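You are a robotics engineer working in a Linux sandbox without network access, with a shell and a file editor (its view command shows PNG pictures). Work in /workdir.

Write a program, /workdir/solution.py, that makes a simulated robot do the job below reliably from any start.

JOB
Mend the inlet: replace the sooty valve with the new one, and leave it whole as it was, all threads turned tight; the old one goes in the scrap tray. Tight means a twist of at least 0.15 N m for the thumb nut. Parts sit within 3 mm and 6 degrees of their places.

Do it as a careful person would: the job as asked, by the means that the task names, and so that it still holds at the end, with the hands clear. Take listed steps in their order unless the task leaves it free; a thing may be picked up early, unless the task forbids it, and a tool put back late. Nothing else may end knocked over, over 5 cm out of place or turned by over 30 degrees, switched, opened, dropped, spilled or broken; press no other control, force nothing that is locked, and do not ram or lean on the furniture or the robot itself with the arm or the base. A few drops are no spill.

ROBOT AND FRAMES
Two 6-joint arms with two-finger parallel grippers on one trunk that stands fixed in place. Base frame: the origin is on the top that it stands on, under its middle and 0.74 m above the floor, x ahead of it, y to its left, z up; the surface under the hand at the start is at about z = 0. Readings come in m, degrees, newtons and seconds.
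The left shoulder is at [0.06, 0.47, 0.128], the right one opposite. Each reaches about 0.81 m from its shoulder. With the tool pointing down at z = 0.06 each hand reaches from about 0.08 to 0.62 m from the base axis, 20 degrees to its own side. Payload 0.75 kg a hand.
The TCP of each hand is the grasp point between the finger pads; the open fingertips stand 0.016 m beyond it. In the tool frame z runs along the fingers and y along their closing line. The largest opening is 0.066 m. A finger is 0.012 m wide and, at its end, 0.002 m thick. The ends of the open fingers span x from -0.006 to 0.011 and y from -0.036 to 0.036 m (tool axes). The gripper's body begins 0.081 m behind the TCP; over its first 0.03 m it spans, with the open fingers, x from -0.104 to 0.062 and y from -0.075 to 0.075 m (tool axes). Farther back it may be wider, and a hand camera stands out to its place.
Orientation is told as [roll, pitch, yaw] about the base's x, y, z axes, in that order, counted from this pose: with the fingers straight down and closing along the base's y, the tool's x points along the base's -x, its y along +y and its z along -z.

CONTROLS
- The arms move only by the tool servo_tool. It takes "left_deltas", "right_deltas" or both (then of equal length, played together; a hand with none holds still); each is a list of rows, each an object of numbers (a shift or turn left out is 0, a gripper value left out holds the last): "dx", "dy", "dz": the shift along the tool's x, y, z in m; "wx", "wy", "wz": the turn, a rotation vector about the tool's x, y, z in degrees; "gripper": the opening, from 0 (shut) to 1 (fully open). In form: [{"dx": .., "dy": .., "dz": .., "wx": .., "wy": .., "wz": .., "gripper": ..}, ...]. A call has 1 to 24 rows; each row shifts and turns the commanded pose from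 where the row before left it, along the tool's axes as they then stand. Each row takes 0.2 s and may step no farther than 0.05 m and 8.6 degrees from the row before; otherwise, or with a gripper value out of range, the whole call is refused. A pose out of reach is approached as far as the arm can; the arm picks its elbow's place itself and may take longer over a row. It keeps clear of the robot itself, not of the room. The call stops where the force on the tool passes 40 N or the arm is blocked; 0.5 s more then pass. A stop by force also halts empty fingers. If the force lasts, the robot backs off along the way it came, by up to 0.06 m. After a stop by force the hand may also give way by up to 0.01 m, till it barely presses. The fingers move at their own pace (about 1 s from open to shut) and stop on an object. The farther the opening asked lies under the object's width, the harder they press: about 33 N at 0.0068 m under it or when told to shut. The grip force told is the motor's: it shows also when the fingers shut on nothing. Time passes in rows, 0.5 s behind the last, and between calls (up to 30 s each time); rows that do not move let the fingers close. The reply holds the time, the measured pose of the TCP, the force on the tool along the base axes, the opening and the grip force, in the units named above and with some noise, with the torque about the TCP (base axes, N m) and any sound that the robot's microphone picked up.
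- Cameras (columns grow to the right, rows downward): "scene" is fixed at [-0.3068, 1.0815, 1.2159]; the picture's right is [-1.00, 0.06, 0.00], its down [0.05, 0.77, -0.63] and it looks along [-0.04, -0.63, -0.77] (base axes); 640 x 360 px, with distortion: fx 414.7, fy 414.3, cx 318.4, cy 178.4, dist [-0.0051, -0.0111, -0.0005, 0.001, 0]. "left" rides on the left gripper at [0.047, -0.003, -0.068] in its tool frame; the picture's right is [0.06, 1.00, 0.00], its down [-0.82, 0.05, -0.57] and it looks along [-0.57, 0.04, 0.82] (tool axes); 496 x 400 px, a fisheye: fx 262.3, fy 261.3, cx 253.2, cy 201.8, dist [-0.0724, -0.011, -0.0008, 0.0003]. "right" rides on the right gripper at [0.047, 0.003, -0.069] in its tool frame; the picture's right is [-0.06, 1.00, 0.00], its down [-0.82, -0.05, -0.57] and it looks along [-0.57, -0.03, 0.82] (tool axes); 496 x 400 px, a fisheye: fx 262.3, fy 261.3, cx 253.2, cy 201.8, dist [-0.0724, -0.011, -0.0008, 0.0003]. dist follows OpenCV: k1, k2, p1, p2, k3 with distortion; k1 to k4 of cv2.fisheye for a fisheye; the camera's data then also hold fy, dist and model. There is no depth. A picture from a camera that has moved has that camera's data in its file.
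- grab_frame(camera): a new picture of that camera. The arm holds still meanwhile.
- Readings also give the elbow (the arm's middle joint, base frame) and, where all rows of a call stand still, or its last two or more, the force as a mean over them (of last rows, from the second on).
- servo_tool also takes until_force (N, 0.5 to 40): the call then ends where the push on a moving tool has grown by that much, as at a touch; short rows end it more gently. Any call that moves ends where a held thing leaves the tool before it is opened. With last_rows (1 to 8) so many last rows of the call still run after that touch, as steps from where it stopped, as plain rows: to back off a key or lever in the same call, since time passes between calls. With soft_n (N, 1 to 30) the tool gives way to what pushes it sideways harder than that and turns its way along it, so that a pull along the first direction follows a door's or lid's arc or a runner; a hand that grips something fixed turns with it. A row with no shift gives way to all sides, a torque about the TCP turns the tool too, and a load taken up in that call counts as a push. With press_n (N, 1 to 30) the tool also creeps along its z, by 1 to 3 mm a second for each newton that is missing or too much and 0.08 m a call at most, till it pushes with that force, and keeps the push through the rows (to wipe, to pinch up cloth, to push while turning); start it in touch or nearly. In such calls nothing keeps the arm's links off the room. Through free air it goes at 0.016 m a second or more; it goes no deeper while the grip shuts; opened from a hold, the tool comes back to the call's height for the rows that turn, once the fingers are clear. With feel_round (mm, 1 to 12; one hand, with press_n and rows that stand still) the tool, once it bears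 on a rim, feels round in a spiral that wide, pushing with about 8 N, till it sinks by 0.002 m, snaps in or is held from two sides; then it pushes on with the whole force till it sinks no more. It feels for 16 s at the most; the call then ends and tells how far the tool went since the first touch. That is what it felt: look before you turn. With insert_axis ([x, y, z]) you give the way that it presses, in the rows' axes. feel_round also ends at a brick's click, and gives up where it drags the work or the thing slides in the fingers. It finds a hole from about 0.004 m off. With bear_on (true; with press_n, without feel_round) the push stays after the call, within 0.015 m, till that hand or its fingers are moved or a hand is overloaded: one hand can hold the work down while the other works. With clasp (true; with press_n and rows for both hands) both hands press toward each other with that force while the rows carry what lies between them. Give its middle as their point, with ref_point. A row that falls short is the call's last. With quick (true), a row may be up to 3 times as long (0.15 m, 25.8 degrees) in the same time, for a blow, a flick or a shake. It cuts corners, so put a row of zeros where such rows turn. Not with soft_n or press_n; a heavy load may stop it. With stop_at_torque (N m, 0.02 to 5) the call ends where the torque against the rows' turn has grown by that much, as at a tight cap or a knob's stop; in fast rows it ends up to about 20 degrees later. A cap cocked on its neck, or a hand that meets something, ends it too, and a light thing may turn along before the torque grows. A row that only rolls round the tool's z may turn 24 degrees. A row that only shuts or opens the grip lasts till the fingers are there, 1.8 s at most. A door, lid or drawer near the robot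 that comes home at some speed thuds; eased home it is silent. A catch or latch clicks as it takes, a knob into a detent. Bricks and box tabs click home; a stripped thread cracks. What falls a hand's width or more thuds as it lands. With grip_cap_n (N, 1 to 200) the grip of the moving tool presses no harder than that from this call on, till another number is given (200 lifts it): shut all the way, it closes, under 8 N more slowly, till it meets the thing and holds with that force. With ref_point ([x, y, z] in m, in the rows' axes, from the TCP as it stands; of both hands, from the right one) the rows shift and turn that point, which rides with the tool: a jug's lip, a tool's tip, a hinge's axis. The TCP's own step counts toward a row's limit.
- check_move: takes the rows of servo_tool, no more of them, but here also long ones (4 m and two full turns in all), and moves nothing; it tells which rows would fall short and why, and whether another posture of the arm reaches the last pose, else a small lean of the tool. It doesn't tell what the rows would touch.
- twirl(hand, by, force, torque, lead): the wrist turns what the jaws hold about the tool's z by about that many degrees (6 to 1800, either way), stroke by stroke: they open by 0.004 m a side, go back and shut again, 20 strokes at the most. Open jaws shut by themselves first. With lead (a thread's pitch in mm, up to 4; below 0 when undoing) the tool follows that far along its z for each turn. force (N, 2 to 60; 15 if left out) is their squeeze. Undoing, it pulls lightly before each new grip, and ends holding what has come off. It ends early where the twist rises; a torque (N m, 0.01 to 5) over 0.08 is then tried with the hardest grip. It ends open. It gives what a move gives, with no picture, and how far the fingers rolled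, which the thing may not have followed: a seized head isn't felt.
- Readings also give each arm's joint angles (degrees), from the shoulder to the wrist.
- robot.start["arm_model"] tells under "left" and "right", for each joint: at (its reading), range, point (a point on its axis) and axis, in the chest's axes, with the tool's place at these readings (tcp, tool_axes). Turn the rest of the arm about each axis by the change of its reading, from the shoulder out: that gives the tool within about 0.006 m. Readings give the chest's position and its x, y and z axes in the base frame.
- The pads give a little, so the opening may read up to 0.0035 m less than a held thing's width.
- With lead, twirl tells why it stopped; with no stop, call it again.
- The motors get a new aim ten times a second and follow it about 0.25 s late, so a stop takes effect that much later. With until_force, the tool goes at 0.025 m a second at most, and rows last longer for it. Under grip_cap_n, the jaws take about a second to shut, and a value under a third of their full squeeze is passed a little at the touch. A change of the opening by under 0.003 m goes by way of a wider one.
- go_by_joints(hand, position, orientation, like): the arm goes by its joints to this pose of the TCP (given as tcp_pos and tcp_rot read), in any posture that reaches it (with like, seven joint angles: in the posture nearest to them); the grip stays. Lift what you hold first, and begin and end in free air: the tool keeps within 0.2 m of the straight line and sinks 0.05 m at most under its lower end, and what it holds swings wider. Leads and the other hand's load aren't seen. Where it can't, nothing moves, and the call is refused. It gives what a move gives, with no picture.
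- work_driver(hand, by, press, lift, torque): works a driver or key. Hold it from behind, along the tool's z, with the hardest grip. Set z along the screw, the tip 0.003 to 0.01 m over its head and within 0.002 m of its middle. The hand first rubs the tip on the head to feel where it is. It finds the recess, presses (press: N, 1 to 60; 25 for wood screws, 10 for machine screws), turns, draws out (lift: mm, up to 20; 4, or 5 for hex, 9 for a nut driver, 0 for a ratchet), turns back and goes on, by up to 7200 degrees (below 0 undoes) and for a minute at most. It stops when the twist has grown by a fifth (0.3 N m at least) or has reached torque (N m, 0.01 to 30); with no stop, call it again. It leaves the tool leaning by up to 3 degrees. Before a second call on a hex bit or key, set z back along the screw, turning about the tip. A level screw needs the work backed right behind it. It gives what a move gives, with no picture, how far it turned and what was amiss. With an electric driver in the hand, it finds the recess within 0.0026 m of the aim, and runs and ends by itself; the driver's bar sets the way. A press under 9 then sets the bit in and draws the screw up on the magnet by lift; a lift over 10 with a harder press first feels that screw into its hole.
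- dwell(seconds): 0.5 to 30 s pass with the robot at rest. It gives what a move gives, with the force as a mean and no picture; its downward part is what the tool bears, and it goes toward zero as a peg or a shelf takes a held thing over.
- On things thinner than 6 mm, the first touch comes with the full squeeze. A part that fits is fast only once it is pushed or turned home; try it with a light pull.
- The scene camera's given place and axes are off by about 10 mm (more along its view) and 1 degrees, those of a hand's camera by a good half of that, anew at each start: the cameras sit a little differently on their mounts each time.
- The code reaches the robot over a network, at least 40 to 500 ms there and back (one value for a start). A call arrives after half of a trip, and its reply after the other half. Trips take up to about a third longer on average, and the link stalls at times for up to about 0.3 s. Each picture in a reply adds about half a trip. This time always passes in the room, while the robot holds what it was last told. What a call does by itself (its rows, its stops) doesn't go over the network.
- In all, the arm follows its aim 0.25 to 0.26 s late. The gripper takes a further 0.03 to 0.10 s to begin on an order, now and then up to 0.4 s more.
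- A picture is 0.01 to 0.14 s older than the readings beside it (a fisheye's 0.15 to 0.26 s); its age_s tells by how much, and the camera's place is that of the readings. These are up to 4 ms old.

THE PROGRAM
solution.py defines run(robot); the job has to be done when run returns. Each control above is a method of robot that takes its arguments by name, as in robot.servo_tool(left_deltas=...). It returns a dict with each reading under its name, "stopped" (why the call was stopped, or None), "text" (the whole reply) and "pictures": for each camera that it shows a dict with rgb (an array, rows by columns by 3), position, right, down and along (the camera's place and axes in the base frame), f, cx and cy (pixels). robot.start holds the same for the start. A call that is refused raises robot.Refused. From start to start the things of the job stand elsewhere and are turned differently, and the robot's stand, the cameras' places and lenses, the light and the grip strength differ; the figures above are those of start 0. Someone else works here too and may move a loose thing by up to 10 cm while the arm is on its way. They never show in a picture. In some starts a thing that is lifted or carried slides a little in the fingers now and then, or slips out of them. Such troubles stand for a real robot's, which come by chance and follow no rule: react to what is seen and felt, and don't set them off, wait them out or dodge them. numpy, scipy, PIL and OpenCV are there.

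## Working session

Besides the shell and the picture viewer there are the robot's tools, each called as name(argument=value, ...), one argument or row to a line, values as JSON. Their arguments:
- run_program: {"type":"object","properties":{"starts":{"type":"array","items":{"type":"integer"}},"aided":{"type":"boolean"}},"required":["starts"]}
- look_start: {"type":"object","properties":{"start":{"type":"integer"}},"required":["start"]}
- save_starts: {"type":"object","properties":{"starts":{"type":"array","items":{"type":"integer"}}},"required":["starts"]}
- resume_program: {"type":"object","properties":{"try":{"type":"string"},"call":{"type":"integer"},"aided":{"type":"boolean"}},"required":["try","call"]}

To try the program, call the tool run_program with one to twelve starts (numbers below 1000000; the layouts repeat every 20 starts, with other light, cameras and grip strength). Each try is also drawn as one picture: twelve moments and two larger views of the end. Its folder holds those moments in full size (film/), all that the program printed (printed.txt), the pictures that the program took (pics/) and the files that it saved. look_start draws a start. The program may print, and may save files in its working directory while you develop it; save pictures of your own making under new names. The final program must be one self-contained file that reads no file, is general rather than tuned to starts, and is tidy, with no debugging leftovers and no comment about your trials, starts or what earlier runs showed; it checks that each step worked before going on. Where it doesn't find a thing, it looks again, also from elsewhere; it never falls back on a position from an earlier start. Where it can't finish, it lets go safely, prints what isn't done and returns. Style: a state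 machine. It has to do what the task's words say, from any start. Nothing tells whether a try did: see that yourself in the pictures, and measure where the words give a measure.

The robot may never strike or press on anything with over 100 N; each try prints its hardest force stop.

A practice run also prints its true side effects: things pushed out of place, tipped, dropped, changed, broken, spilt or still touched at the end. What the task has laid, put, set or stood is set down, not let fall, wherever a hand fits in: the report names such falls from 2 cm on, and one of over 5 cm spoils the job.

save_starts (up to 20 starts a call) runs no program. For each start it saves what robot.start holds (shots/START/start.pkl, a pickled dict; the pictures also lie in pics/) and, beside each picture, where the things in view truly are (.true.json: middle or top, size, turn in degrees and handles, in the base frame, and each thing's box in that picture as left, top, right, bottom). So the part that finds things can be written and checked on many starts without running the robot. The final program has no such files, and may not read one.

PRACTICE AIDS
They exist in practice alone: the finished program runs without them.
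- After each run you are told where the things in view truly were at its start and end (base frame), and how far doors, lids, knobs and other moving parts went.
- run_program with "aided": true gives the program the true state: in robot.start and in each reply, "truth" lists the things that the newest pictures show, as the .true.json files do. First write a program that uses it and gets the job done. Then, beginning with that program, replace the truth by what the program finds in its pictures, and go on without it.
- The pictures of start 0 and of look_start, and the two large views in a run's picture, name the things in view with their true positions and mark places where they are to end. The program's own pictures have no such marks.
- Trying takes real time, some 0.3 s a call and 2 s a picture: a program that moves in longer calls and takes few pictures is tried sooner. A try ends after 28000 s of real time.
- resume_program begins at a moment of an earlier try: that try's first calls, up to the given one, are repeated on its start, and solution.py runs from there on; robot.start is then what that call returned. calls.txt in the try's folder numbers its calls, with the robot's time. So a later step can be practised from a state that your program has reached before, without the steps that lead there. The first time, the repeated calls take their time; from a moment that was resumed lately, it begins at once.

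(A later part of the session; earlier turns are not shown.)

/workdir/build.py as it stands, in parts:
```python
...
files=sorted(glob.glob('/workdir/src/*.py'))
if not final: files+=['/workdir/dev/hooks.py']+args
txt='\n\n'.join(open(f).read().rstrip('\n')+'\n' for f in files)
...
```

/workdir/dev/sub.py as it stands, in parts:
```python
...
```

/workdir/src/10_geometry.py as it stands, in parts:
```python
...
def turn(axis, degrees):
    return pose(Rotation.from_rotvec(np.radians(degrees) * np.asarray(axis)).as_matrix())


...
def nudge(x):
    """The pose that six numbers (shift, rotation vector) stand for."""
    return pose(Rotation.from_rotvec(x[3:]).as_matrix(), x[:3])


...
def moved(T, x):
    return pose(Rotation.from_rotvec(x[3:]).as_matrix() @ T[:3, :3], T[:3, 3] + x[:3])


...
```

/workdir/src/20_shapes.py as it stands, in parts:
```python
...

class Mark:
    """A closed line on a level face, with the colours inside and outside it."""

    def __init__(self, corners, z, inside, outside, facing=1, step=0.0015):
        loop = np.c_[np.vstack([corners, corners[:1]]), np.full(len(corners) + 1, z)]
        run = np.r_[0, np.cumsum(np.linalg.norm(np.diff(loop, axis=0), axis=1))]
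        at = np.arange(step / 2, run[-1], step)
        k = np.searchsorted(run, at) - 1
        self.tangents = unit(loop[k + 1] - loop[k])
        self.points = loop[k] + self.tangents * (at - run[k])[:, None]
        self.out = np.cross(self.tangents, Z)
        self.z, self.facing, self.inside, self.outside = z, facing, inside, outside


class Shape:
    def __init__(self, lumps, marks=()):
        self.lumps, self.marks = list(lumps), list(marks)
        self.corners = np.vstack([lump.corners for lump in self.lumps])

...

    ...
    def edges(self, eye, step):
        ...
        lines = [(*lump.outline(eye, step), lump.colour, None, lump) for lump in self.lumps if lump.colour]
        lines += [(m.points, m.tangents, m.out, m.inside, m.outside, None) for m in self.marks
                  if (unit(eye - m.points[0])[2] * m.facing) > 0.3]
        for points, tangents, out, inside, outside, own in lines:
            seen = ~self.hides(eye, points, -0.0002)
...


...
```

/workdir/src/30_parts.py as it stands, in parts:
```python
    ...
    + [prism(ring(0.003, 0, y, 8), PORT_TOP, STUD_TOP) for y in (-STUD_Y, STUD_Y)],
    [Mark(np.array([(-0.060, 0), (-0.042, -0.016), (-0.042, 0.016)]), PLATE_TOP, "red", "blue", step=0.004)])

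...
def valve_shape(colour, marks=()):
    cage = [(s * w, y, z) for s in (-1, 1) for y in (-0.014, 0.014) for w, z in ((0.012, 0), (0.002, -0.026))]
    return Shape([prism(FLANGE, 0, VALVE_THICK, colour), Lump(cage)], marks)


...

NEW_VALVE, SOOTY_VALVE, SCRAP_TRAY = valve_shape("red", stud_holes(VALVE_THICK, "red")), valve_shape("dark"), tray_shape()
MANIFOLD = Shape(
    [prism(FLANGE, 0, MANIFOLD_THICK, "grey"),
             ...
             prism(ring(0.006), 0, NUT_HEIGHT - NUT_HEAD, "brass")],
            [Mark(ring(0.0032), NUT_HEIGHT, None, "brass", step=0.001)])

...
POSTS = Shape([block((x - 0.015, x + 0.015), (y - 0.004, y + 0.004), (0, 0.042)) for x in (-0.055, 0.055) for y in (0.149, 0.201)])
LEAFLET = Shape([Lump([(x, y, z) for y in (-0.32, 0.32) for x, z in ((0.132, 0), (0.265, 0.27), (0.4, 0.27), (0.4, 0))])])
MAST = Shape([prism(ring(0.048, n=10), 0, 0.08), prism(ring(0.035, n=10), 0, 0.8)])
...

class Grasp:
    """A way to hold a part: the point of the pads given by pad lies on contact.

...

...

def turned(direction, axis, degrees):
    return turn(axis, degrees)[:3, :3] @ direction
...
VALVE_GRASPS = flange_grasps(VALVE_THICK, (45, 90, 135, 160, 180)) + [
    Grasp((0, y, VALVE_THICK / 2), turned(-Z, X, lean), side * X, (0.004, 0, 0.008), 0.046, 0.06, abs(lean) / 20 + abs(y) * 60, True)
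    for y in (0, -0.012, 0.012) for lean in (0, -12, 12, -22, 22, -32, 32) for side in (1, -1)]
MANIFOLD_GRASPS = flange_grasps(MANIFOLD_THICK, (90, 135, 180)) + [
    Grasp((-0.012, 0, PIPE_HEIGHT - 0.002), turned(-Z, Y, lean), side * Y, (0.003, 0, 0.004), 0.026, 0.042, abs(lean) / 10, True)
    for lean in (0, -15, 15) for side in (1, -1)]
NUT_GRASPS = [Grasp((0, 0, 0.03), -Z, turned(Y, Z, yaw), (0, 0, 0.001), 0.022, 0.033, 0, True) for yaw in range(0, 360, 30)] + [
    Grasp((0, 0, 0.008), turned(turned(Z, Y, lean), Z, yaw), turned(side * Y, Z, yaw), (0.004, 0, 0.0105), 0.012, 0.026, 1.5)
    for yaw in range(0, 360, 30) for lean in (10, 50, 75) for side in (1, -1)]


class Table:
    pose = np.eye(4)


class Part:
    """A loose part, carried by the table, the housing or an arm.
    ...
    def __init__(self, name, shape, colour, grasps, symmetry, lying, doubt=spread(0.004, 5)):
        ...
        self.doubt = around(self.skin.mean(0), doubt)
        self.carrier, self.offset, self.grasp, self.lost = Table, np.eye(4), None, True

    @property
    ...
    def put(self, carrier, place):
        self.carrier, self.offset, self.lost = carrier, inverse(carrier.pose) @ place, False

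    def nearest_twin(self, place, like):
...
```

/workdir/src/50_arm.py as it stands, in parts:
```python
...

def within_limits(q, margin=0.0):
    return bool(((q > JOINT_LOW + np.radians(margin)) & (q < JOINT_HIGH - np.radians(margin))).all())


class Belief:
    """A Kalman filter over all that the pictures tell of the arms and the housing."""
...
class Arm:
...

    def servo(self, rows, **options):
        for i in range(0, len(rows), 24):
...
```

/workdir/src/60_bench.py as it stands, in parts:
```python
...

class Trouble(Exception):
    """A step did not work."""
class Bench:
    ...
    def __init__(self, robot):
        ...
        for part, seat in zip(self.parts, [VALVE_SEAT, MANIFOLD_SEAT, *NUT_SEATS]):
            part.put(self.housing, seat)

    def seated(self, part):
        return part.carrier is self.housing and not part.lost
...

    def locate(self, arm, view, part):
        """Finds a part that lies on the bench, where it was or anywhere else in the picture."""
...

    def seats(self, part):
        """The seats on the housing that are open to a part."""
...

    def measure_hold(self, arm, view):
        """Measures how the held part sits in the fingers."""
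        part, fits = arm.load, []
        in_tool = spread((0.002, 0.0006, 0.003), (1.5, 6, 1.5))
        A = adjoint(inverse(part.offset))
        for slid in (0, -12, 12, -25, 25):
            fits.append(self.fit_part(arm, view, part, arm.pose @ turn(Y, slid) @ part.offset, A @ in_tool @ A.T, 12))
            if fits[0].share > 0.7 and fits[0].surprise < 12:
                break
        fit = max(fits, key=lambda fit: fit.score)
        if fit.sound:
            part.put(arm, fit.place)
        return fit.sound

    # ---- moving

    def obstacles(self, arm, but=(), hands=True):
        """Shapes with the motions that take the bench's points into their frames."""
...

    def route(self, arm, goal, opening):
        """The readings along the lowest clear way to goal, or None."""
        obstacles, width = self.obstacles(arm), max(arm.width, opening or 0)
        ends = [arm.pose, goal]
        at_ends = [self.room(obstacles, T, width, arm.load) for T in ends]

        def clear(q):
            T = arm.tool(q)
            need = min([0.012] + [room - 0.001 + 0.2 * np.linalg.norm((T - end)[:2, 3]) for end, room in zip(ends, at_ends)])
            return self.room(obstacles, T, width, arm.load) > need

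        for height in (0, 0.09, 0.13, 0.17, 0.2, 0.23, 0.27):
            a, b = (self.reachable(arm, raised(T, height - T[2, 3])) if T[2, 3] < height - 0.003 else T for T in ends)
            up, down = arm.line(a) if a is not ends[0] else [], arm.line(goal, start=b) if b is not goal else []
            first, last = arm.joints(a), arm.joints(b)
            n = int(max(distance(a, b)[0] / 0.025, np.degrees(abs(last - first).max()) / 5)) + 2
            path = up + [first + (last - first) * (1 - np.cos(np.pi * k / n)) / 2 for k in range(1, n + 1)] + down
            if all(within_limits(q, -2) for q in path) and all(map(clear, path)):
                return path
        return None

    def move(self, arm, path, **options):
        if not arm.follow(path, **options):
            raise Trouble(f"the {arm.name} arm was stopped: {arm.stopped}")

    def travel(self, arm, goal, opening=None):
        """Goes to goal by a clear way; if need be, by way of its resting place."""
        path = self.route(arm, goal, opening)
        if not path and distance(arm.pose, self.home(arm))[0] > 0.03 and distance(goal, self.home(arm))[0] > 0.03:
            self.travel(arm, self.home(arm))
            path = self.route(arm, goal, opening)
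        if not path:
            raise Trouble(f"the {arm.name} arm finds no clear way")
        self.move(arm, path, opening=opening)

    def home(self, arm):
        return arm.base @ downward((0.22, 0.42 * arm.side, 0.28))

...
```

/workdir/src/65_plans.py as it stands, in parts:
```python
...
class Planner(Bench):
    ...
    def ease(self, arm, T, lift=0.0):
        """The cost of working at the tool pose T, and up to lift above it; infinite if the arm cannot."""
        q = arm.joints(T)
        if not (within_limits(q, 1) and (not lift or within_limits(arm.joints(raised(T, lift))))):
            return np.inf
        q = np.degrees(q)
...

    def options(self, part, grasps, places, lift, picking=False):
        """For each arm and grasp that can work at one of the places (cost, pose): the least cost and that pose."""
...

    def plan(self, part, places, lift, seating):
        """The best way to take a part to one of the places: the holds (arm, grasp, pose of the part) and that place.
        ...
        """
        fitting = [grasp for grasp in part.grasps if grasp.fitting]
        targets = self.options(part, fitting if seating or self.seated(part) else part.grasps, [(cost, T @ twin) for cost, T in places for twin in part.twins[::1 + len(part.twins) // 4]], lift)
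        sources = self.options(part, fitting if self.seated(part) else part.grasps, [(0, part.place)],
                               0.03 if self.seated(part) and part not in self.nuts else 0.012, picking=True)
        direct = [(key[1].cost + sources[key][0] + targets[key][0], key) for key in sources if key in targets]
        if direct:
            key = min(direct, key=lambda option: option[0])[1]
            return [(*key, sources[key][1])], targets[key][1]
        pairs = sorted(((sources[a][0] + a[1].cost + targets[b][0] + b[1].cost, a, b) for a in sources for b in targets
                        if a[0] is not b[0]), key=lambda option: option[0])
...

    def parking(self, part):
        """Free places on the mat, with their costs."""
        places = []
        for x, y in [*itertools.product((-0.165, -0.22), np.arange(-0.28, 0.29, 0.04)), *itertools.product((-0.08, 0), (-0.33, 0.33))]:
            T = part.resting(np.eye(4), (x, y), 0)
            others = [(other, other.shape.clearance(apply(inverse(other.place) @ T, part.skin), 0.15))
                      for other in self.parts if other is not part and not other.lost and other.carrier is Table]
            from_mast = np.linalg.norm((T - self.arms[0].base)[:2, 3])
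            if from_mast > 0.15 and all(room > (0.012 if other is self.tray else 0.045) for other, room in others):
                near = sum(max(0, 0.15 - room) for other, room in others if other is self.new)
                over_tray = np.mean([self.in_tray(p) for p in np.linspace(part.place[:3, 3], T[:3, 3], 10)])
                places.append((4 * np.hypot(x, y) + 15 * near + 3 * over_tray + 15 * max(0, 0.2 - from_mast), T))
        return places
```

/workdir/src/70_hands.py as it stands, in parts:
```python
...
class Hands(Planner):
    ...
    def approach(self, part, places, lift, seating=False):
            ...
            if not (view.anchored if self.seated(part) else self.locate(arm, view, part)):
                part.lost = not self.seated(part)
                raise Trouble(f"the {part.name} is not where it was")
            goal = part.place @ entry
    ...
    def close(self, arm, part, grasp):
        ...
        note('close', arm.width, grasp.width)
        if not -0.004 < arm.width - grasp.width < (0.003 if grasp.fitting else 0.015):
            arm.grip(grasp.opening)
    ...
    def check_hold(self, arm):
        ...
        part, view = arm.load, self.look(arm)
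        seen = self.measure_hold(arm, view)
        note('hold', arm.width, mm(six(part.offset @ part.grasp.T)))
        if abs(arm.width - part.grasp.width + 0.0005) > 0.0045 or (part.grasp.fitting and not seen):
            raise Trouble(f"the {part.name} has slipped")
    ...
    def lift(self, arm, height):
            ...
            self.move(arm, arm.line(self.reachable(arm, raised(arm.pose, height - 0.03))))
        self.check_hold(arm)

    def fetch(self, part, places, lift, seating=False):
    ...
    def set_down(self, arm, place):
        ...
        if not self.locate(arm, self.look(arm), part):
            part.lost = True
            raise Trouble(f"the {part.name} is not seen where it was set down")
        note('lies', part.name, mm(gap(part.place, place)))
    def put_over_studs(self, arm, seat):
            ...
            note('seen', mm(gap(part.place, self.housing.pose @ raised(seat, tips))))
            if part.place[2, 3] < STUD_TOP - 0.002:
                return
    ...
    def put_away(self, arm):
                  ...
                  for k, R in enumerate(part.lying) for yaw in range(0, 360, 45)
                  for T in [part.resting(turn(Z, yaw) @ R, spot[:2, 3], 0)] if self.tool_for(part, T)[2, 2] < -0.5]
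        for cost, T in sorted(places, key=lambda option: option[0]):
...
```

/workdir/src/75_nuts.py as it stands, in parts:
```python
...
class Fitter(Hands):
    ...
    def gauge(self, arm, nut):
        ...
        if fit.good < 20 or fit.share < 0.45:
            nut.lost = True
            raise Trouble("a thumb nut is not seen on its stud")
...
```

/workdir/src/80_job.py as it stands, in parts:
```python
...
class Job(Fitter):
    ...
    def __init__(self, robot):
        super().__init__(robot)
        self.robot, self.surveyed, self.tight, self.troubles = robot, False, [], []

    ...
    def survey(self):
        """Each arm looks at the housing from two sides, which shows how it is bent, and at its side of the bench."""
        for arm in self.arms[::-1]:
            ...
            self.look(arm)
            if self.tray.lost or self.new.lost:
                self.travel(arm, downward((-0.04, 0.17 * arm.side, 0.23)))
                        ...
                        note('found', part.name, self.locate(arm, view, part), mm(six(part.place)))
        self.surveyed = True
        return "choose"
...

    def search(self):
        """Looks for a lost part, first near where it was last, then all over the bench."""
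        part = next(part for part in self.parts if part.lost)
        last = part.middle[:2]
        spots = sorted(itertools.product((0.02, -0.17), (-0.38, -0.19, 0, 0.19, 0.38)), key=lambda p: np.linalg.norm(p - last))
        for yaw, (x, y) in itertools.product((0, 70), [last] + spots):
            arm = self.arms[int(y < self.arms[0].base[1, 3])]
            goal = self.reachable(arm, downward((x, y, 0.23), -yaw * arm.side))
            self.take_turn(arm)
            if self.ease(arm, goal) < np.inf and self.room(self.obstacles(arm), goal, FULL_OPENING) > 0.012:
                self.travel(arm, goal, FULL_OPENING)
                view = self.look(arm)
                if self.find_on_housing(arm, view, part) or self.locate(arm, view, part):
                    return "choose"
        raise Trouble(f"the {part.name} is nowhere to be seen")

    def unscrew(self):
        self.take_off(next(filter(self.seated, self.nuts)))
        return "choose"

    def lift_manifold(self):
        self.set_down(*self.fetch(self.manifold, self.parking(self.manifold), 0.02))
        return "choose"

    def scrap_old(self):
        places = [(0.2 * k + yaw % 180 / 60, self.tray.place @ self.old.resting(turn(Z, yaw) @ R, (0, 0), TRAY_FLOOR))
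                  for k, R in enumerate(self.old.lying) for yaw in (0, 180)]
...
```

View /workdir/tmp/m.png

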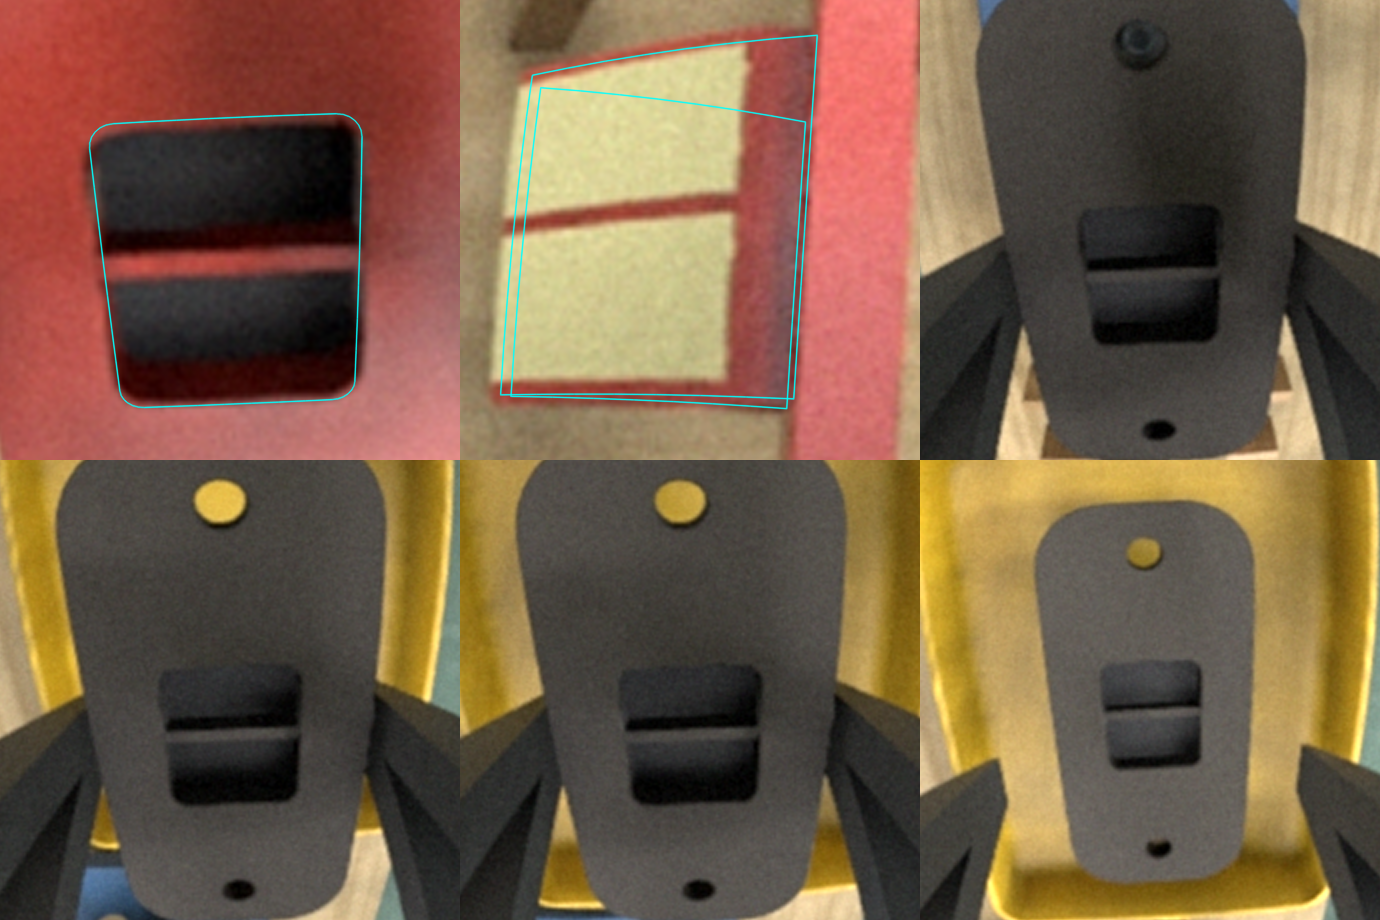

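```bash
cd /workdir
python3 - <<'E'
import sys; sys.path.insert(0,'/workdir/dev')
from sub import sub,cut
f='src/20_shapes.py'
cut(f,'class Mark:','class Shape:','''class Mark:
    """A closed line on a face that looks up, with the colours inside and outside it."""

    def __init__(self, corners, z, inside, outside):
        self.loop = np.c_[np.vstack([corners, corners[:1]]), np.full(len(corners) + 1, z)]
        self.run = np.r_[0, np.cumsum(np.linalg.norm(np.diff(self.loop, axis=0), axis=1))]
        self.size, self.inside, self.outside = np.ptp(corners, axis=0).min(), inside, outside

    def outline(self, eye, step):
        """Points of the line with tangents and outward normals; none if it looks too thin from eye."""
        far, facing = np.linalg.norm(eye - self.loop[0]), unit(eye - self.loop[0])[2]
        at = np.arange(step * far / 3, self.run[-1] if facing > max(0.3, 0.022 * far / self.size) else 0, 0.75 * step * far)
        k = np.searchsorted(self.run, at) - 1
        tangents = unit(self.loop[k + 1] - self.loop[k])
        return self.loop[k] + tangents * (at - self.run[k])[:, None], tangents, np.cross(tangents, Z)


''')
cut(f,'        lines += [(m.points','        for points, tangents, out, inside','''        lines += [(*mark.outline(eye, step), mark.inside, mark.outside, None) for mark in self.marks]
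''')
f='src/30_parts.py'
sub(f,'"red", "blue", step=0.004)','"red", "blue")','None, "brass", step=0.001)','None, "brass")',
 'for y in (-0.014, 0.014) for w, z in ((0.012, 0), (0.002, -0.026))','for y in (-0.016, 0.016) for w, z in ((0.013, 0), (0.002, -0.026))',
 '''NEW_VALVE, SOOTY_VALVE, SCRAP_TRAY = valve_shape("red", stud_holes(VALVE_THICK, "red")), valve_shape("dark"), tray_shape()
''','''NEW_VALVE = valve_shape("red", [Mark(rounded(0.0106, 0.0136, 0.002), VALVE_THICK, None, "red"), *stud_holes(VALVE_THICK, "red")])
SOOTY_VALVE, SCRAP_TRAY = valve_shape("dark"), tray_shape()
''','((0.132, 0), (0.265, 0.27),','((0.146, 0), (0.275, 0.27),')
cut(f,'class Grasp:','def turned','''LIFTING, FITTING, UNDOING = range(3)


class Grasp:
    """A way to hold a part: the point of the pads given by pad lies on contact.

    Its use tells whether it only lifts the part, can also put it on its seat, or can take it off there too.
    The hand may come at the part askew by one of the angles in skews, since the closing fingers square it.
    """

    def __init__(self, contact, approach, closing, pad, width, opening, cost, use=LIFTING, skews=(0,)):
        R = np.array([np.cross(closing, approach), closing, approach]).T
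        self.contact, self.T = np.asarray(contact), pose(R, np.asarray(contact) - R @ pad)
        self.width, self.opening, self.cost, self.use = width, opening, cost, use
        self.skews = [(abs(skew) / 25, shift(contact) @ turn(Y, skew) @ shift(-self.contact)) for skew in skews]


''')
sub(f,'abs(y) * 60, True)','abs(y) * 60, UNDOING)','abs(lean) / 10, True)','abs(lean) / 10, UNDOING)')
cut(f,'NUT_GRASPS =','class Table','''NUT_GRASPS = [
    Grasp((0, 0, z), turned(turned(-Z, Y, lean), Z, yaw), turned(side * Y, Z, yaw), pad, width, width + 0.011, cost, use)
    for z, pad, width, leans, cost, use in [(0.03, (0, 0, 0.001), 0.022, [0], 0, UNDOING),
                                            (0.03, (0.004, 0, 0.007), 0.022, [38, 50], 1.5, FITTING),
                                            (0.03, (0.004, 0, 0.007), 0.022, [78, 105], 1.0, LIFTING),
                                            (0.008, (0.004, 0, 0.0105), 0.012, [105, 130, 170], 1.5, LIFTING)]
    for lean in leans for yaw in range(0, 360, 30) for side in ((1, -1) if lean else (1,))]


''')
sub(f,'''        self.carrier, self.offset, self.grasp, self.lost = Table, np.eye(4), None, True
''','''        self.carrier, self.offset, self.grasp, self.lost, self.leads = Table, np.eye(4), None, True, None
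''','''        self.carrier, self.offset, self.lost = carrier, inverse(carrier.pose) @ place, False
''','''        self.carrier, self.offset, self.lost, self.leads = carrier, inverse(carrier.pose) @ place, False, None

    def lose(self):
        self.put(Table, self.place)
        self.lost = True
''')
f='src/50_arm.py'
sub(f,'''def within_limits(q, margin=0.0):
    return bool(((q > JOINT_LOW + np.radians(margin)) & (q < JOINT_HIGH - np.radians(margin))).all())
''','''def within_limits(q, margin=0.0):
    """Whether the joints allow a posture, and the elbow does not lean out far behind the arm's side of the bench."""
    lean = -UPPER_ARM * np.sin(q[1] + ELBOW_SET) * abs(np.sin(q[0]))
    return lean < 0.09 - 0.005 * margin and (np.minimum(q - JOINT_LOW, JOINT_HIGH - q) > np.radians(margin)).all()
''')
f='src/60_bench.py'
sub(f,'''            part.put(self.housing, seat)
''','''            part.put(self.housing, seat)
        self.tray.offset, self.new.offset = shift(-0.05, -0.175, 0), shift(-0.03, 0.17, 0)
''')
cut(f,'    def locate(self','    def seats(self','''    def sightings(self, arm, view, part):
        """For each patch in a picture that could be the part, the poses that would explain it."""
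        hidden = ~view.covered()
        for shape, T in [(HOUSING, self.housing.pose)] + self.blockers(arm, [part]):
            lumps = [lump for lump in shape.lumps if lump.colour != "blue" and (lump.colour != "yellow" or part in self.nuts)]
            hidden |= silhouette(view, lumps, inverse(arm.camera) @ T) > 0
        found = [[T for overlap, T in guesses(view, arm.camera, part, blob, (~hidden).astype(np.uint8), self.ground)[:6]
                  if overlap > 0.5 and LEAFLET.clearance(T[None, :3, 3]) > -0.03] for blob in blobs(view, part.colour, hidden)]
        return [poses for poses in found if poses]

    def locate(self, arm, view, part):
        """Finds a part that lies on the bench, where it was or anywhere else in the picture.

        The view keeps, as hints, the spots where something like the part was seen.
        """
        fits = [] if part.lost else [self.fit_part(arm, view, part, part.place, part.doubt, 14)]
        if not fits or not fits[0].sound or fits[0].share < 0.75:
            sightings = self.sightings(arm, view, part)
            fits += [self.fit_part(arm, view, part, T, part.doubt * 4, 10) for poses in sightings for T in poses]
            view.hints = [apply(poses[0], part.skin.mean(0)) for poses in sightings]
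        fits = [fit for fit in fits if fit.sound]
        if fits:
            part.put(Table, part.nearest_twin(max(fits, key=lambda fit: fit.score * fit.share).place, part.place))
        return bool(fits)

''')
cut(f,'    def measure_hold','    # ---- moving','''    def measure_hold(self, arm, view):
        """Measures how the held part sits in the fingers, between which it may have slid or swung."""
        part, fits = arm.load, []
        A = adjoint(inverse(part.offset))
        doubt = A @ spread((0.002, 0.0006, 0.003), (1.5, 6, 1.5)) @ A.T
        pivot = shift(apply(part.offset, part.grasp.contact))
        for swung, (x, z) in itertools.product((0, -14, 14, -30, 30, -50, 50), SLIDES):
            T = arm.pose @ shift(x, 0, z) @ pivot @ turn(Y, swung) @ inverse(pivot) @ part.offset
            fits.append(self.fit_part(arm, view, part, T, doubt, 12))
            if fits[-1].sound and fits[-1].share > 0.7 + 0.1 * (len(fits) > 1) and fits[-1].surprise < 12:
                break
        fit = max(fits, key=lambda fit: fit.score * fit.share * fit.sound)
        if fit.sound:
            part.put(arm, fit.place)
        return fit.sound

''')
sub(f,'''class Trouble(Exception):''','''SLIDES = [(0, 0), (0, 0.006), (0, 0.012), (0, -0.006), (0.007, 0.002), (-0.007, 0.002)]


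class Trouble(Exception):''')
cut(f,'    def route(self','    def move(self','''    def route(self, arm, goal, opening):
        """The readings along a short, low and clear way to goal, or None: up, across with a bend at most, and down."""
        obstacles, width = self.obstacles(arm), max(arm.width, opening or 0)
        ends = [arm.pose, goal]
        at_ends = [self.room(obstacles, T, width, arm.load) for T in ends]

        def clear(q):
            T = arm.tool(q)
            need = min([0.012] + [room - 0.001 + 0.2 * np.linalg.norm((T - end)[:2, 3]) for end, room in zip(ends, at_ends)])
            return within_limits(q, -2) and self.room(obstacles, T, width, arm.load) > need

        def swing(a, b):
            first, last = arm.joints(a), arm.joints(b)
            n = int(max(distance(a, b)[0] / 0.025, np.degrees(abs(last - first).max()) / 5)) + 2
            return [first + (last - first) * (1 - np.cos(np.pi * k / n)) / 2 for k in range(1, n + 1)]

        ways, shafts = [], {}
        for height in [0] * int(np.linalg.norm((goal - arm.pose)[:2, 3]) < 0.08) + [0.09, 0.13, 0.17, 0.2, 0.23, 0.27]:
            a, b = (self.reachable(arm, raised(T, height - T[2, 3])) if T[2, 3] < height - 0.003 else T for T in ends)
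            middle = arm.tool((arm.joints(a) + arm.joints(b)) / 2)
            bends = [[shift(*aside, 0) @ T] for T in (a, middle, b) for r in (0.05, 0.11) for aside in ring(r, n=8) if height]
            for stops in ([a, *bend, b] for bend in [[]] + bends):
                length = np.linalg.norm(np.diff([T[:3, 3] for T in (ends[0], *stops, goal)], axis=0), axis=1).sum()
                ways.append((length + 0.2 * height + 0.08 * len(stops), height, stops))
        for _, height, stops in sorted(ways, key=lambda way: way[0]):
            if height not in shafts:
                up = arm.line(stops[0]) if stops[0] is not ends[0] else []
                down = arm.line(goal, start=stops[-1]) if stops[-1] is not goal else []
                shafts[height] = up, down, all(map(clear, up + down))
            up, down, free = shafts[height]
            if free and all(clear(arm.joints(T)) for T in stops[1:-1]):
                across = [q for a, b in zip(stops, stops[1:]) for q in swing(a, b)]
                if all(map(clear, across[1::3] + across[2::3] + across[::3])):
                    return up + across + down
        return None

''')
cut(f,'    def travel(self','    def home(self','''    def travel(self, arm, goal, opening=None):
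        """Goes to goal by a clear way; if need be, by way of its resting place."""
        path = self.route(arm, goal, opening)
        if not path and distance(arm.pose, self.home(arm))[0] > 0.03 and distance(goal, self.home(arm))[0] > 0.03:
            self.travel(arm, self.home(arm))
            path = self.route(arm, goal, opening)
        if not path:
            raise Trouble(f"the {arm.name} arm finds no clear way")
        self.move(arm, path, opening=opening)

''')
f='src/65_plans.py'
sub(f,'''        fitting = [grasp for grasp in part.grasps if grasp.fitting]
        targets = self.options(part, fitting if seating or self.seated(part) else part.grasps, [(cost, T @ twin) for cost, T in places for twin in part.twins[::1 + len(part.twins) // 4]], lift)
        sources = self.options(part, fitting if self.seated(part) else part.grasps, [(0, part.place)],
                               0.03 if self.seated(part) and part not in self.nuts else 0.012, picking=True)
        direct = [(key[1].cost + sources[key][0] + targets[key][0], key) for key in sources if key in targets]
        if direct:
            key = min(direct, key=lambda option: option[0])[1]
            return [(*key, sources[key][1])], targets[key][1]
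''','''        holds = [(arm, grasp) for arm in self.arms for grasp in part.grasps if grasp.use == UNDOING or not self.seated(part)]
        sources = self.options(part, holds, [(0, part.place)], 0.03 if self.seated(part) and part not in self.nuts else 0.012, True)
        places = [(cost, T @ twin) for cost, T in places for twin in part.twins]
        holds = [(arm, grasp) for arm, grasp in holds if grasp.use >= FITTING or not seating]
        targets = self.options(part, [hold for hold in holds if hold in sources], places, lift)
        if targets:
            key = min(targets, key=lambda key: key[1].cost + sources[key][0] + targets[key][0])
            return [(*key, sources[key][1])], targets[key][1]
        targets = self.options(part, [(arm, grasp) for arm, grasp in holds if grasp.use == UNDOING and sources], places, lift)
''')
cut(f,'    def options(self','    def plan(self','''    def options(self, part, holds, places, lift, picking=False):
        """For each hold (arm, grasp) that can work at one of the places (cost, pose): the least cost and that pose."""
        found, obstacles = {}, {arm: self.obstacles(arm, [part], hands=False) for arm in self.arms}
        for arm, grasp in holds:
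            best = (np.inf, None)
            poses = [(cost + more, T @ skew) for cost, T in places for more, skew in grasp.skews[:None if picking else 1]]
            for cost, T in sorted(poses, key=lambda option: option[0]):
                if cost < best[0] - 0.1 and (T @ grasp.T)[2, 2] < -0.35:
                    cost += self.ease(arm, T @ grasp.T, lift)
                    if cost < best[0] - 0.1:
                        best = min(best, (cost + self.crowding(obstacles[arm], T @ grasp.T, grasp.opening), T), key=lambda option: option[0])
            if best[0] < np.inf:
                found[arm, grasp] = best
        return found

''')
cut(f,'    def parking(self',None,'''    def parking(self, part):
        """Free places for a part, with their costs: near by, and away from the mast, the table's edge and the new valve."""
        places = []
        for x, y in [*itertools.product((-0.165, -0.21), np.arange(-0.28, 0.29, 0.04)),
                     *itertools.product((-0.08, 0, 0.07), (-0.33, 0.33)), (0.07, -0.16), (0.07, -0.2)]:
            T = part.resting(np.eye(4), (x, y), self.ground(np.array([x, y, 0])))
            others = [(other, other.shape.clearance(apply(inverse(other.place) @ T, part.skin), 0.15))
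                      for other in self.parts if other is not part and not other.lost and other.carrier is Table]
            from_base = apply(inverse(self.arms[0].base), (x, y, 0))
            from_mast = np.linalg.norm(from_base[:2])
            if from_base[0] > 0.02 and from_mast > 0.16 and all(room > (0.012 if other is self.tray else 0.045) for other, room in others):
                near = sum(max(0, 0.15 - room) for other, room in others if other is self.new)
                over_tray = np.mean([self.in_tray(p) for p in np.linspace(part.place[:3, 3], T[:3, 3], 10)])
                places.append((4 * np.hypot(x, y) + 15 * near + 2 * over_tray + 15 * max(0, 0.24 - from_mast)
                               + 10 * max(0, 0.1 - from_base[0]) + 0.5 * (x > 0.05), T))
        return places

    def vantages(self, spot, height):
        """Arms and tool poses from which a spot is in plain sight, the handiest first."""
        found = []
        for arm, yaw, aside in itertools.product(self.arms, range(0, 360, 30), (0.5, 0.1)):
            T = downward(spot + height * Z, yaw) @ shift(aside * height, 0, 0)
            cost, eye = self.ease(arm, T) + (0.5 - aside) + distance(T, arm.pose)[0], apply(T, arm.calibration.mount[:3, 3])
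            if cost < np.inf:
                obstacles = self.obstacles(arm, hands=False)
                hidden = any(shape.hides(apply(back, eye), apply(back, [spot + 0.02 * Z]), 0.003)[0] for shape, back in obstacles[1:])
                if self.room(obstacles, T, FULL_OPENING) > 0.012:
                    found.append((cost + 4 * hidden, arm, T))
        return [option[1:] for option in sorted(found, key=lambda option: option[0])]
''')
f='src/70_hands.py'
sub(f,'''                part.lost = not self.seated(part)
                raise''','''                if not self.seated(part):
                    part.lose()
                raise''','(0.003 if grasp.fitting else 0.015)','(0.015 if grasp.skews[1:] else 0.003)',
'''        seen = self.measure_hold(arm, view)
''','''        view.shows_load = self.measure_hold(arm, view)
''','''> 0.0045 or (part.grasp.fitting and not seen):''','> 0.0045:',
'''            part.lost = True
            raise Trouble(f"the {part.name} is not seen where''','''            part.lose()
            raise Trouble(f"the {part.name} is not seen where''',
'''            self.check_hold(arm)
            arm.settle(goal(tips''','''            if not self.check_hold(arm).shows_load:
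                raise Trouble(f"the {part.name} is not seen in the fingers")
            arm.settle(goal(tips''',
'''            self.check_hold(arm)
            note('seen',''','''            seen = self.check_hold(arm).shows_load
            note('seen',''','''            if part.place[2, 3] < STUD_TOP - 0.002:''','''            if seen and part.place[2, 3] < STUD_TOP - 0.002:''',
'spot[:2, 3], 0)] if','spot[:2, 3], self.ground(spot[:3, 3]))] if')
sub('src/75_nuts.py','nut.lost = True','nut.lose()')
f='src/80_job.py'
cut(f,'            if self.tray.lost or self.new.lost:','        self.surveyed = True','')
sub(f,' from two sides, which shows how it is bent, and at its side of the bench.',' from two sides, which shows how the arm is bent.',
 'self.tray.lost = True','self.tray.lose()','''            part.put(Table, part.place)
            part.lost = True
''','''            part.lose()
''','''            part.lost = not self.locate(arm, view, part)
''','''            if not self.locate(arm, view, part):
                part.lose()
''','''        if not self.locate(arm, self.hover(arm, place, 0.045), self.tray):
''','''        if not any(self.locate(arm, self.hover(arm, place, height), self.tray) for height in (0.06, 0.15)):
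''','self.robot, self.surveyed, self.tight, self.troubles = robot, False, [], []','self.robot, self.surveyed, self.tight, self.troubles, self.looked = robot, False, [], [], []')
cut(f,'    def search(self','    def unscrew','''    def search(self):
        """Looks for a lost part from one more place: near where it was, closely at what resembles it, then all over."""
        part = next(part for part in self.parts if part.lost)
        if part.leads is None:
            last = part.middle * (1, 1, 0)
            spots = sorted((np.array([x, y, 0]) for x in (0.07, -0.16) for y in (-0.36, -0.18, 0, 0.18, 0.36)),
                           key=lambda spot: np.linalg.norm(spot - last))
            part.leads, self.looked = [(spot, 0.23) for spot in [last, last] + 2 * spots], []
        if not part.leads:
            print(f"search: the {part.name} is nowhere to be seen")
            return "give_up"
        spot, height = part.leads.pop(0)
        before = [T for seen, was, T in self.looked if np.linalg.norm(seen - spot) < 0.03 and was == height]
        for arm, goal in self.vantages(spot, height):
            if all(distance(goal, T)[1] > 80 for T in before):
                self.looked.append((spot, height, goal))
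                self.take_turn(arm)
                self.travel(arm, goal, FULL_OPENING)
                view = self.look(arm)
                if not (self.find_on_housing(arm, view, part) or self.locate(arm, view, part)):
                    known = [seen for seen, was, *_ in self.looked + part.leads if was < 0.2]
                    hints = [p for p in view.hints if sum(np.linalg.norm(p - seen) < 0.04 for seen in known) < 2]
                    part.leads[:0] = [(p, 0.12) for p in hints[:2]]
                note('found', part.name, not part.lost, mm(six(part.place)))
                break
        return "choose"

''')
E
python3 build.py && cd /workdir && time python3 dev/t11.py 0 1 2 7 10 16 19
```

```text
1873 lines
0 [ 0.26 -0.08] [-0.012  0.158] 5 -173.0 left g66 [-12. 158. 37.] to [0. 0. 104.] cpu 1.9 [[-74, 18, 105, 27, 52, -97]]
0 [ 0.26 -0.08] [-0.012  0.158] 5 -173.0 right g63 [-12. 158. 37.] to [0. 0. 104.] cpu 2.0 [[75, 44, 58, -10, 69, -109]]
1 [0.21 0.02] [-0.005  0.16 ] 51 -6.0 left g27 [-4. 170. 29.] right g61 [-101. 2. 128.] to [0. 0. 104.] cpu 16.4 [[-49, 15, 109, -15, 71, -36], [70, 9, 112, 65, 37, 15]]
1 [0.21 0.02] [-0.005  0.16 ] 51 -6.0 left g7 [-6. 150. 29.] right g60 [-100. 203. 128.] to [0. 0. 104.] cpu 13.6 [[-51, 17, 105, -14, 73, -40], [83, 40, 61, 20, 30, 48]]
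2 [ 0.21 -0.03] [-0.128  0.202] 80 110.0 left g12 [-126. 201. 23.] right g65 [-20. 202. 127.] to [0. 0. 104.] cpu 15.7 [[-101, -11, 144, 30, 39, -51], [78, 35, 65, 1, 38, 5]]
2 [ 0.21 -0.03] [-0.128  0.202] 80 110.0 left g52 [-130. 203. 23.] right g62 [-22. 202. 128.] to [0. 0. 104.] cpu 14.7 [[-77, 17, 107, -12, 75, 0], [69, 38, 65, 46, 44, 34]]
7 [ 0.21 -0.03] [0.019 0.264] 80 174.0 left g27 [19. 270. 23.] right g61 [-101. 2. 128.] to [0. 0. 104.] cpu 16.5 [[-77, -4, 137, 28, 53, 93], [67, 2, 122, 68, 38, 9]]
7 [ 0.21 -0.03] [0.019 0.264] 80 174.0 left g8 [19. 258. 23.] right g60 [-101. 202. 128.] to [0. 0. 104.] cpu 12.6 [[-88, -7, 151, 66, 43, 40], [78, 35, 68, 36, 43, 65]]
10 [0.36 0.02] [0.02  0.145] 51 30.0 left g56 [16. 152. 29.] right g66 [-97. 1. 129.] to [0. 0. 104.] cpu 14.5 [[-44, 11, 114, -8, 37, -68], [81, 16, 103, -62, 39, -38]]
10 [0.36 0.02] [0.02  0.145] 51 30.0 left g51 [26. 135. 29.] right g66 [-101. 122. 128.] to [0. 0. 104.] cpu 14.4 [[-48, 23, 92, 0, 66, 102], [67, 32, 71, 25, 35, 51]]
16 [0.26 0.02] [-0.173  0.03 ] 51 100.0 left g27 [-183. 28. 17.] right g65 [-102. 2. 128.] to [0. 0. 104.] cpu 16.1 [[-90, 6, 125, 9, 30, 163], [66, 10, 110, 62, 35, 10]]
16 [0.26 0.02] [-0.173  0.03 ] 51 100.0 right g37 [-167. 31. 17.] left g61 [-20. 118. 128.] to [0. 0. 104.] cpu 15.7 [[75, 27, 93, 32, 53, -39], [-44, -10, 132, -56, 40, -26]]
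19 [0.26 0.02] [-0.125  0.194] 80 -97.0 left g27 [-131. 194. 22.] right g65 [-102. 2. 128.] to [0. 0. 104.] cpu 14.4 [[-76, 15, 111, -2, 76, 23], [66, 10, 110, 62, 35, 10]]
19 [0.26 0.02] [-0.125  0.194] 80 -97.0 left g7 [-119. 194. 22.] right g60 [-100. 203. 128.] to [0. 0. 104.] cpu 10.6 [[-84, 12, 116, 14, 71, 4], [77, 42, 57, 25, 34, 41]]
real	3m8.024s
user	3m6.429s
sys	0m0.217s
```

```bash
cd /workdir && python3 - <<'E'
import sys; sys.path.insert(0,'/workdir/dev')
from sub import sub,cut
sub('src/65_plans.py','''        q = arm.joints(T)
        if not (within_limits(q, 1) and (not lift or within_limits(arm.joints(raised(T, lift))))):
''','''        q = arm.rough_joints(T)
        if not (within_limits(q, 1.5) and (not lift or within_limits(arm.rough_joints(raised(T, lift))))):
''')
sub('src/50_arm.py','''    def servo(self''','''    def rough_joints(self, T):
        """The same for planning, without the arm's give."""
        return self.linkage.joints(inverse(self.base) @ T) - self.belief.x[self.calibration.offsets]

    def servo(self''')
sub('src/10_geometry.py','''    return pose(Rotation.from_rotvec(x[3:]).as_matrix(), x[:3])''','''    return pose(cv2.Rodrigues(x[3:])[0], x[:3])''',
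'''    return pose(Rotation.from_rotvec(np.radians(degrees) * np.asarray(axis)).as_matrix())''','''    return pose(cv2.Rodrigues(np.radians(degrees) * np.asarray(axis))[0])''',
'''    return pose(Rotation.from_rotvec(x[3:]).as_matrix() @ T[:3, :3], T[:3, 3] + x[:3])''','''    return pose(cv2.Rodrigues(x[3:])[0] @ T[:3, :3], T[:3, 3] + x[:3])''')
E
python3 build.py && python3 dev/t11.py 1 | cut -c1-120
```

```text
1877 lines
1 [0.21 0.02] [-0.005  0.16 ] 51 -6.0 left g27 [-4. 170. 29.] right g61 [-101. 2. 128.] to [0. 0. 104.] cpu 8.7 [[-49, 1
1 [0.21 0.02] [-0.005  0.16 ] 51 -6.0 left g7 [-6. 150. 29.] right g60 [-100. 203. 128.] to [0. 0. 104.] cpu 7.3 [[-51, 
```

run_program(
  starts=[0,1,2,3,4,5],
  aided=true,
)

```text
start 0: the program ran to its end; ended at 1379 s after 583 calls; force stops 0; side effects: none; picture: runs/013_start0/film.png
truly, at the start (base frame, m): new valve middle [0.248, 0.078, 0.03], turned -173.0 degrees; inlet manifold middle [0.245, -0.08, 0.13], turned -90.0 degrees; thumb nut middle [0.26, -0.042, 0.135], turned -90.0 degrees; thumb nut middle [0.26, -0.118, 0.135], turned -90.0 degrees; sooty valve middle [0.26, -0.08, 0.094], turned -90.0 degrees; scrap tray top [0.21, -0.255, 0.016], turned -90.0 degrees; scrap tray middle [0.21, -0.255, 0.027], turned -90.0 degrees; inlet housing middle [0.26, -0.08, 0.07], turned -90.0 degrees; reed valve board middle [0.26, -0.08, 0.021], turned -90.0 degrees; reed valve leaflet middle [0.517, -0.046, 0.133], turned -91.0 degrees; workshop manual middle [0.505, -0.48, 0.009], turned -84.0 degrees
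truly, at the end (base frame, m): new valve middle [0.26, -0.08, 0.094], turned 90.0 degrees; inlet manifold middle [0.246, -0.079, 0.13], turned -90.0 degrees; thumb nut middle [0.26, -0.042, 0.135], turned 47.0 degrees; thumb nut middle [0.275, -0.097, 0.126], turned 128.0 degrees; sooty valve middle [0.213, -0.254, 0.033], turned -90.0 degrees; scrap tray top [0.21, -0.254, 0.016], turned -90.0 degrees; scrap tray middle [0.21, -0.254, 0.027], turned -90.0 degrees; workshop manual middle [0.505, -0.48, 0.009], turned -84.0 degrees; inlet housing middle [0.26, -0.08, 0.07], turned -90.0 degrees; reed valve board middle [0.26, -0.08, 0.021], turned -90.0 degrees
tighten: a thumb nut is not seen on its stud
search: the right arm finds no clear way
recover: the right arm finds no clear way
search: the thumb nut is nowhere to be seen
Not finished: the nuts have not both been tightened
calls 583 pics 129 cpu 181

start 1: the program ran to its end; ended at 1193 s after 448 calls; force stops 0; side effects: none; picture: runs/013_start1/film.png
truly, at the start (base frame, m): new valve middle [0.205, 0.18, 0.024], turned -6.0 degrees; inlet manifold middle [0.195, 0.02, 0.13], turned -90.0 degrees; thumb nut middle [0.21, 0.058, 0.135], turned -90.0 degrees; thumb nut middle [0.21, -0.018, 0.135], turned -90.0 degrees; sooty valve middle [0.21, 0.02, 0.094], turned -90.0 degrees; scrap tray top [0.16, -0.155, 0.016], turned -90.0 degrees; inlet housing middle [0.21, 0.02, 0.07], turned -90.0 degrees; reed valve leaflet middle [0.455, 0.086, 0.133], turned -87.0 degrees; reed valve board middle [0.21, 0.02, 0.021], turned -90.0 degrees; scrap tray middle [0.16, -0.155, 0.027], turned -90.0 degrees
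truly, at the end (base frame, m): new valve middle [0.21, 0.019, 0.094], turned -90.0 degrees; inlet manifold middle [0.195, 0.019, 0.13], turned -90.0 degrees; thumb nut middle [0.21, 0.057, 0.135], turned 41.0 degrees; thumb nut middle [0.21, -0.019, 0.135], turned 66.0 degrees; sooty valve middle [0.163, -0.155, 0.033], turned -90.0 degrees; scrap tray top [0.16, -0.155, 0.016], turned -90.0 degrees; workshop manual middle [0.455, -0.38, 0.009], turned -84.0 degrees; scrap tray middle [0.16, -0.155, 0.027], turned -90.0 degrees; mug middle [0.5, -0.55, 0.048], turned -130.0 degrees
Done: the new valve is in, both nuts are tight and the sooty valve lies in the scrap tray.
calls 448 pics 69 cpu 93

start 2: the program ran to its end; ended at 1654 s after 687 calls; force stops 3, the hardest at 46 N; side effects: none; picture: runs/013_start2/film.png
truly, at the start (base frame, m): new valve middle [0.082, 0.172, 0.021], turned 110.0 degrees; inlet manifold middle [0.195, -0.03, 0.13], turned -90.0 degrees; thumb nut middle [0.21, 0.008, 0.135], turned -90.0 degrees; thumb nut middle [0.21, -0.068, 0.135], turned -90.0 degrees; sooty valve middle [0.21, -0.03, 0.094], turned -90.0 degrees; scrap tray top [0.16, -0.205, 0.016], turned -90.0 degrees; inlet housing middle [0.21, -0.03, 0.07], turned -90.0 degrees; reed valve leaflet middle [0.452, -0.079, 0.133], turned -89.0 degrees; reed valve board middle [0.21, -0.03, 0.021], turned -90.0 degrees; scrap tray middle [0.16, -0.205, 0.027], turned -90.0 degrees; workshop manual middle [0.455, -0.43, 0.009], turned -84.0 degrees
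truly, at the end (base frame, m): new valve middle [0.211, -0.028, 0.094], turned 90.0 degrees; inlet manifold middle [0.196, -0.03, 0.13], turned -90.0 degrees; thumb nut middle [0.21, 0.009, 0.135], turned 127.0 degrees; thumb nut middle [0.21, -0.067, 0.135], turned 119.0 degrees; sooty valve middle [0.161, -0.202, 0.033], turned -89.0 degrees; scrap tray top [0.161, -0.203, 0.016], turned -90.0 degrees; scrap tray middle [0.161, -0.203, 0.027], turned -90.0 degrees; workshop manual middle [0.455, -0.43, 0.009], turned -84.0 degrees; mug middle [0.5, -0.6, 0.048], turned -130.0 degrees
fit_valve: the right arm finds no clear way
inspect: the sooty valve is not seen in the tray
search: the right arm finds no clear way
scrap_old: the sooty valve is not where it was
search: the right arm finds no clear way
recover: the right arm finds no clear way
recover: the right arm finds no clear way
recover: the right arm finds no clear way
search: the right arm was stopped: stopped in row 16 (right hand): the force on the tool passed its limit at 40 N (the readings are from after the stop); the commanded pose is now the measured one
search: the right arm was stopped: stopped in row 22 (right hand): the force on the tool passed its limit at 44 N (the readings are from after the stop); the commanded pose is now the measured one
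search: the right arm was stopped: stopped in row 10 (right hand): the force on the tool passed its limit at 46 N (the readings are from after the stop); the commanded pose is now the measured one
search: the right arm finds no clear way
Not finished: the sooty valve is not in the scrap tray
calls 687 pics 137 cpu 195

start 3: the program ran to its end; ended at 1115 s after 429 calls; force stops 0; side effects: none; picture: runs/013_start3/film.png
truly, at the start (base frame, m): new valve middle [0.215, 0.238, 0.024], turned 43.0 degrees; inlet manifold middle [0.295, 0.02, 0.13], turned -90.0 degrees; thumb nut middle [0.31, 0.058, 0.135], turned -90.0 degrees; thumb nut middle [0.31, -0.018, 0.135], turned -90.0 degrees; sooty valve middle [0.31, 0.02, 0.094], turned -90.0 degrees; scrap tray top [0.26, -0.155, 0.016], turned -90.0 degrees; scrap tray middle [0.26, -0.155, 0.027], turned -90.0 degrees; inlet housing middle [0.31, 0.02, 0.07], turned -90.0 degrees; reed valve board middle [0.31, 0.02, 0.021], turned -90.0 degrees; reed valve leaflet middle [0.567, 0.043, 0.133], turned -91.0 degrees
truly, at the end (base frame, m): new valve middle [0.31, 0.02, 0.094], turned -90.0 degrees; inlet manifold middle [0.296, 0.019, 0.13], turned -90.0 degrees; thumb nut middle [0.31, 0.057, 0.135], turned 52.0 degrees; thumb nut middle [0.31, -0.019, 0.135], turned 94.0 degrees; sooty valve middle [0.262, -0.149, 0.033], turned -90.0 degrees; scrap tray top [0.26, -0.155, 0.016], turned -90.0 degrees; scrap tray middle [0.26, -0.155, 0.027], turned -90.0 degrees; workshop manual middle [0.555, -0.38, 0.009], turned -84.0 degrees
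Done: the new valve is in, both nuts are tight and the sooty valve lies in the scrap tray.
calls 429 pics 66 cpu 70

start 4: the program ran to its end; ended at 982 s after 431 calls; force stops 0; side effects: none; picture: runs/013_start4/film.png
truly, at the start (base frame, m): new valve middle [0.342, 0.258, 0.024], turned 152.0 degrees; inlet manifold middle [0.295, 0.02, 0.13], turned -90.0 degrees; thumb nut middle [0.31, 0.058, 0.135], turned -90.0 degrees; thumb nut middle [0.31, -0.018, 0.135], turned -90.0 degrees; sooty valve middle [0.31, 0.02, 0.094], turned -90.0 degrees; scrap tray top [0.26, -0.155, 0.016], turned -90.0 degrees; inlet housing middle [0.31, 0.02, 0.07], turned -90.0 degrees; scrap tray middle [0.26, -0.155, 0.027], turned -90.0 degrees; reed valve board middle [0.31, 0.02, 0.021], turned -90.0 degrees; reed valve leaflet middle [0.551, 0.028, 0.133], turned -91.0 degrees
truly, at the end (base frame, m): new valve middle [0.311, 0.019, 0.094], turned -90.0 degrees; inlet manifold middle [0.296, 0.019, 0.13], turned -90.0 degrees; thumb nut middle [0.31, 0.057, 0.135], turned 114.0 degrees; thumb nut middle [0.31, -0.019, 0.135], turned 114.0 degrees; sooty valve middle [0.262, -0.152, 0.033], turned -90.0 degrees; scrap tray top [0.261, -0.155, 0.016], turned -90.0 degrees; scrap tray middle [0.261, -0.155, 0.027], turned -90.0 degrees; workshop manual middle [0.555, -0.38, 0.009], turned -84.0 degrees
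Done: the new valve is in, both nuts are tight and the sooty valve lies in the scrap tray.
calls 431 pics 64 cpu 72

start 5: the program ran to its end; ended at 1023 s after 427 calls; force stops 0; side effects: none; picture: runs/013_start5/film.png
truly, at the start (base frame, m): new valve middle [0.292, 0.114, 0.03], turned 158.0 degrees; inlet manifold middle [0.296, -0.03, 0.13], turned -90.0 degrees; thumb nut middle [0.31, 0.008, 0.135], turned -90.0 degrees; thumb nut middle [0.31, -0.068, 0.135], turned -90.0 degrees; sooty valve middle [0.31, -0.03, 0.094], turned -90.0 degrees; scrap tray top [0.26, -0.205, 0.016], turned -90.0 degrees; inlet housing middle [0.31, -0.03, 0.07], turned -90.0 degrees; scrap tray middle [0.26, -0.205, 0.027], turned -90.0 degrees; reed valve board middle [0.31, -0.03, 0.021], turned -90.0 degrees; reed valve leaflet middle [0.566, -0.026, 0.133], turned -92.0 degrees
truly, at the end (base frame, m): new valve middle [0.31, -0.031, 0.094], turned 90.0 degrees; inlet manifold middle [0.296, -0.031, 0.13], turned -90.0 degrees; thumb nut middle [0.311, 0.007, 0.135], turned -141.0 degrees; thumb nut middle [0.31, -0.069, 0.135], turned 35.0 degrees; sooty valve middle [0.264, -0.203, 0.033], turned -90.0 degrees; scrap tray top [0.261, -0.205, 0.016], turned -90.0 degrees; scrap tray middle [0.261, -0.205, 0.027], turned -90.0 degrees; workshop manual middle [0.555, -0.43, 0.009], turned -84.0 degrees
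Done: the new valve is in, both nuts are tight and the sooty valve lies in the scrap tray.
calls 427 pics 63 cpu 55
```

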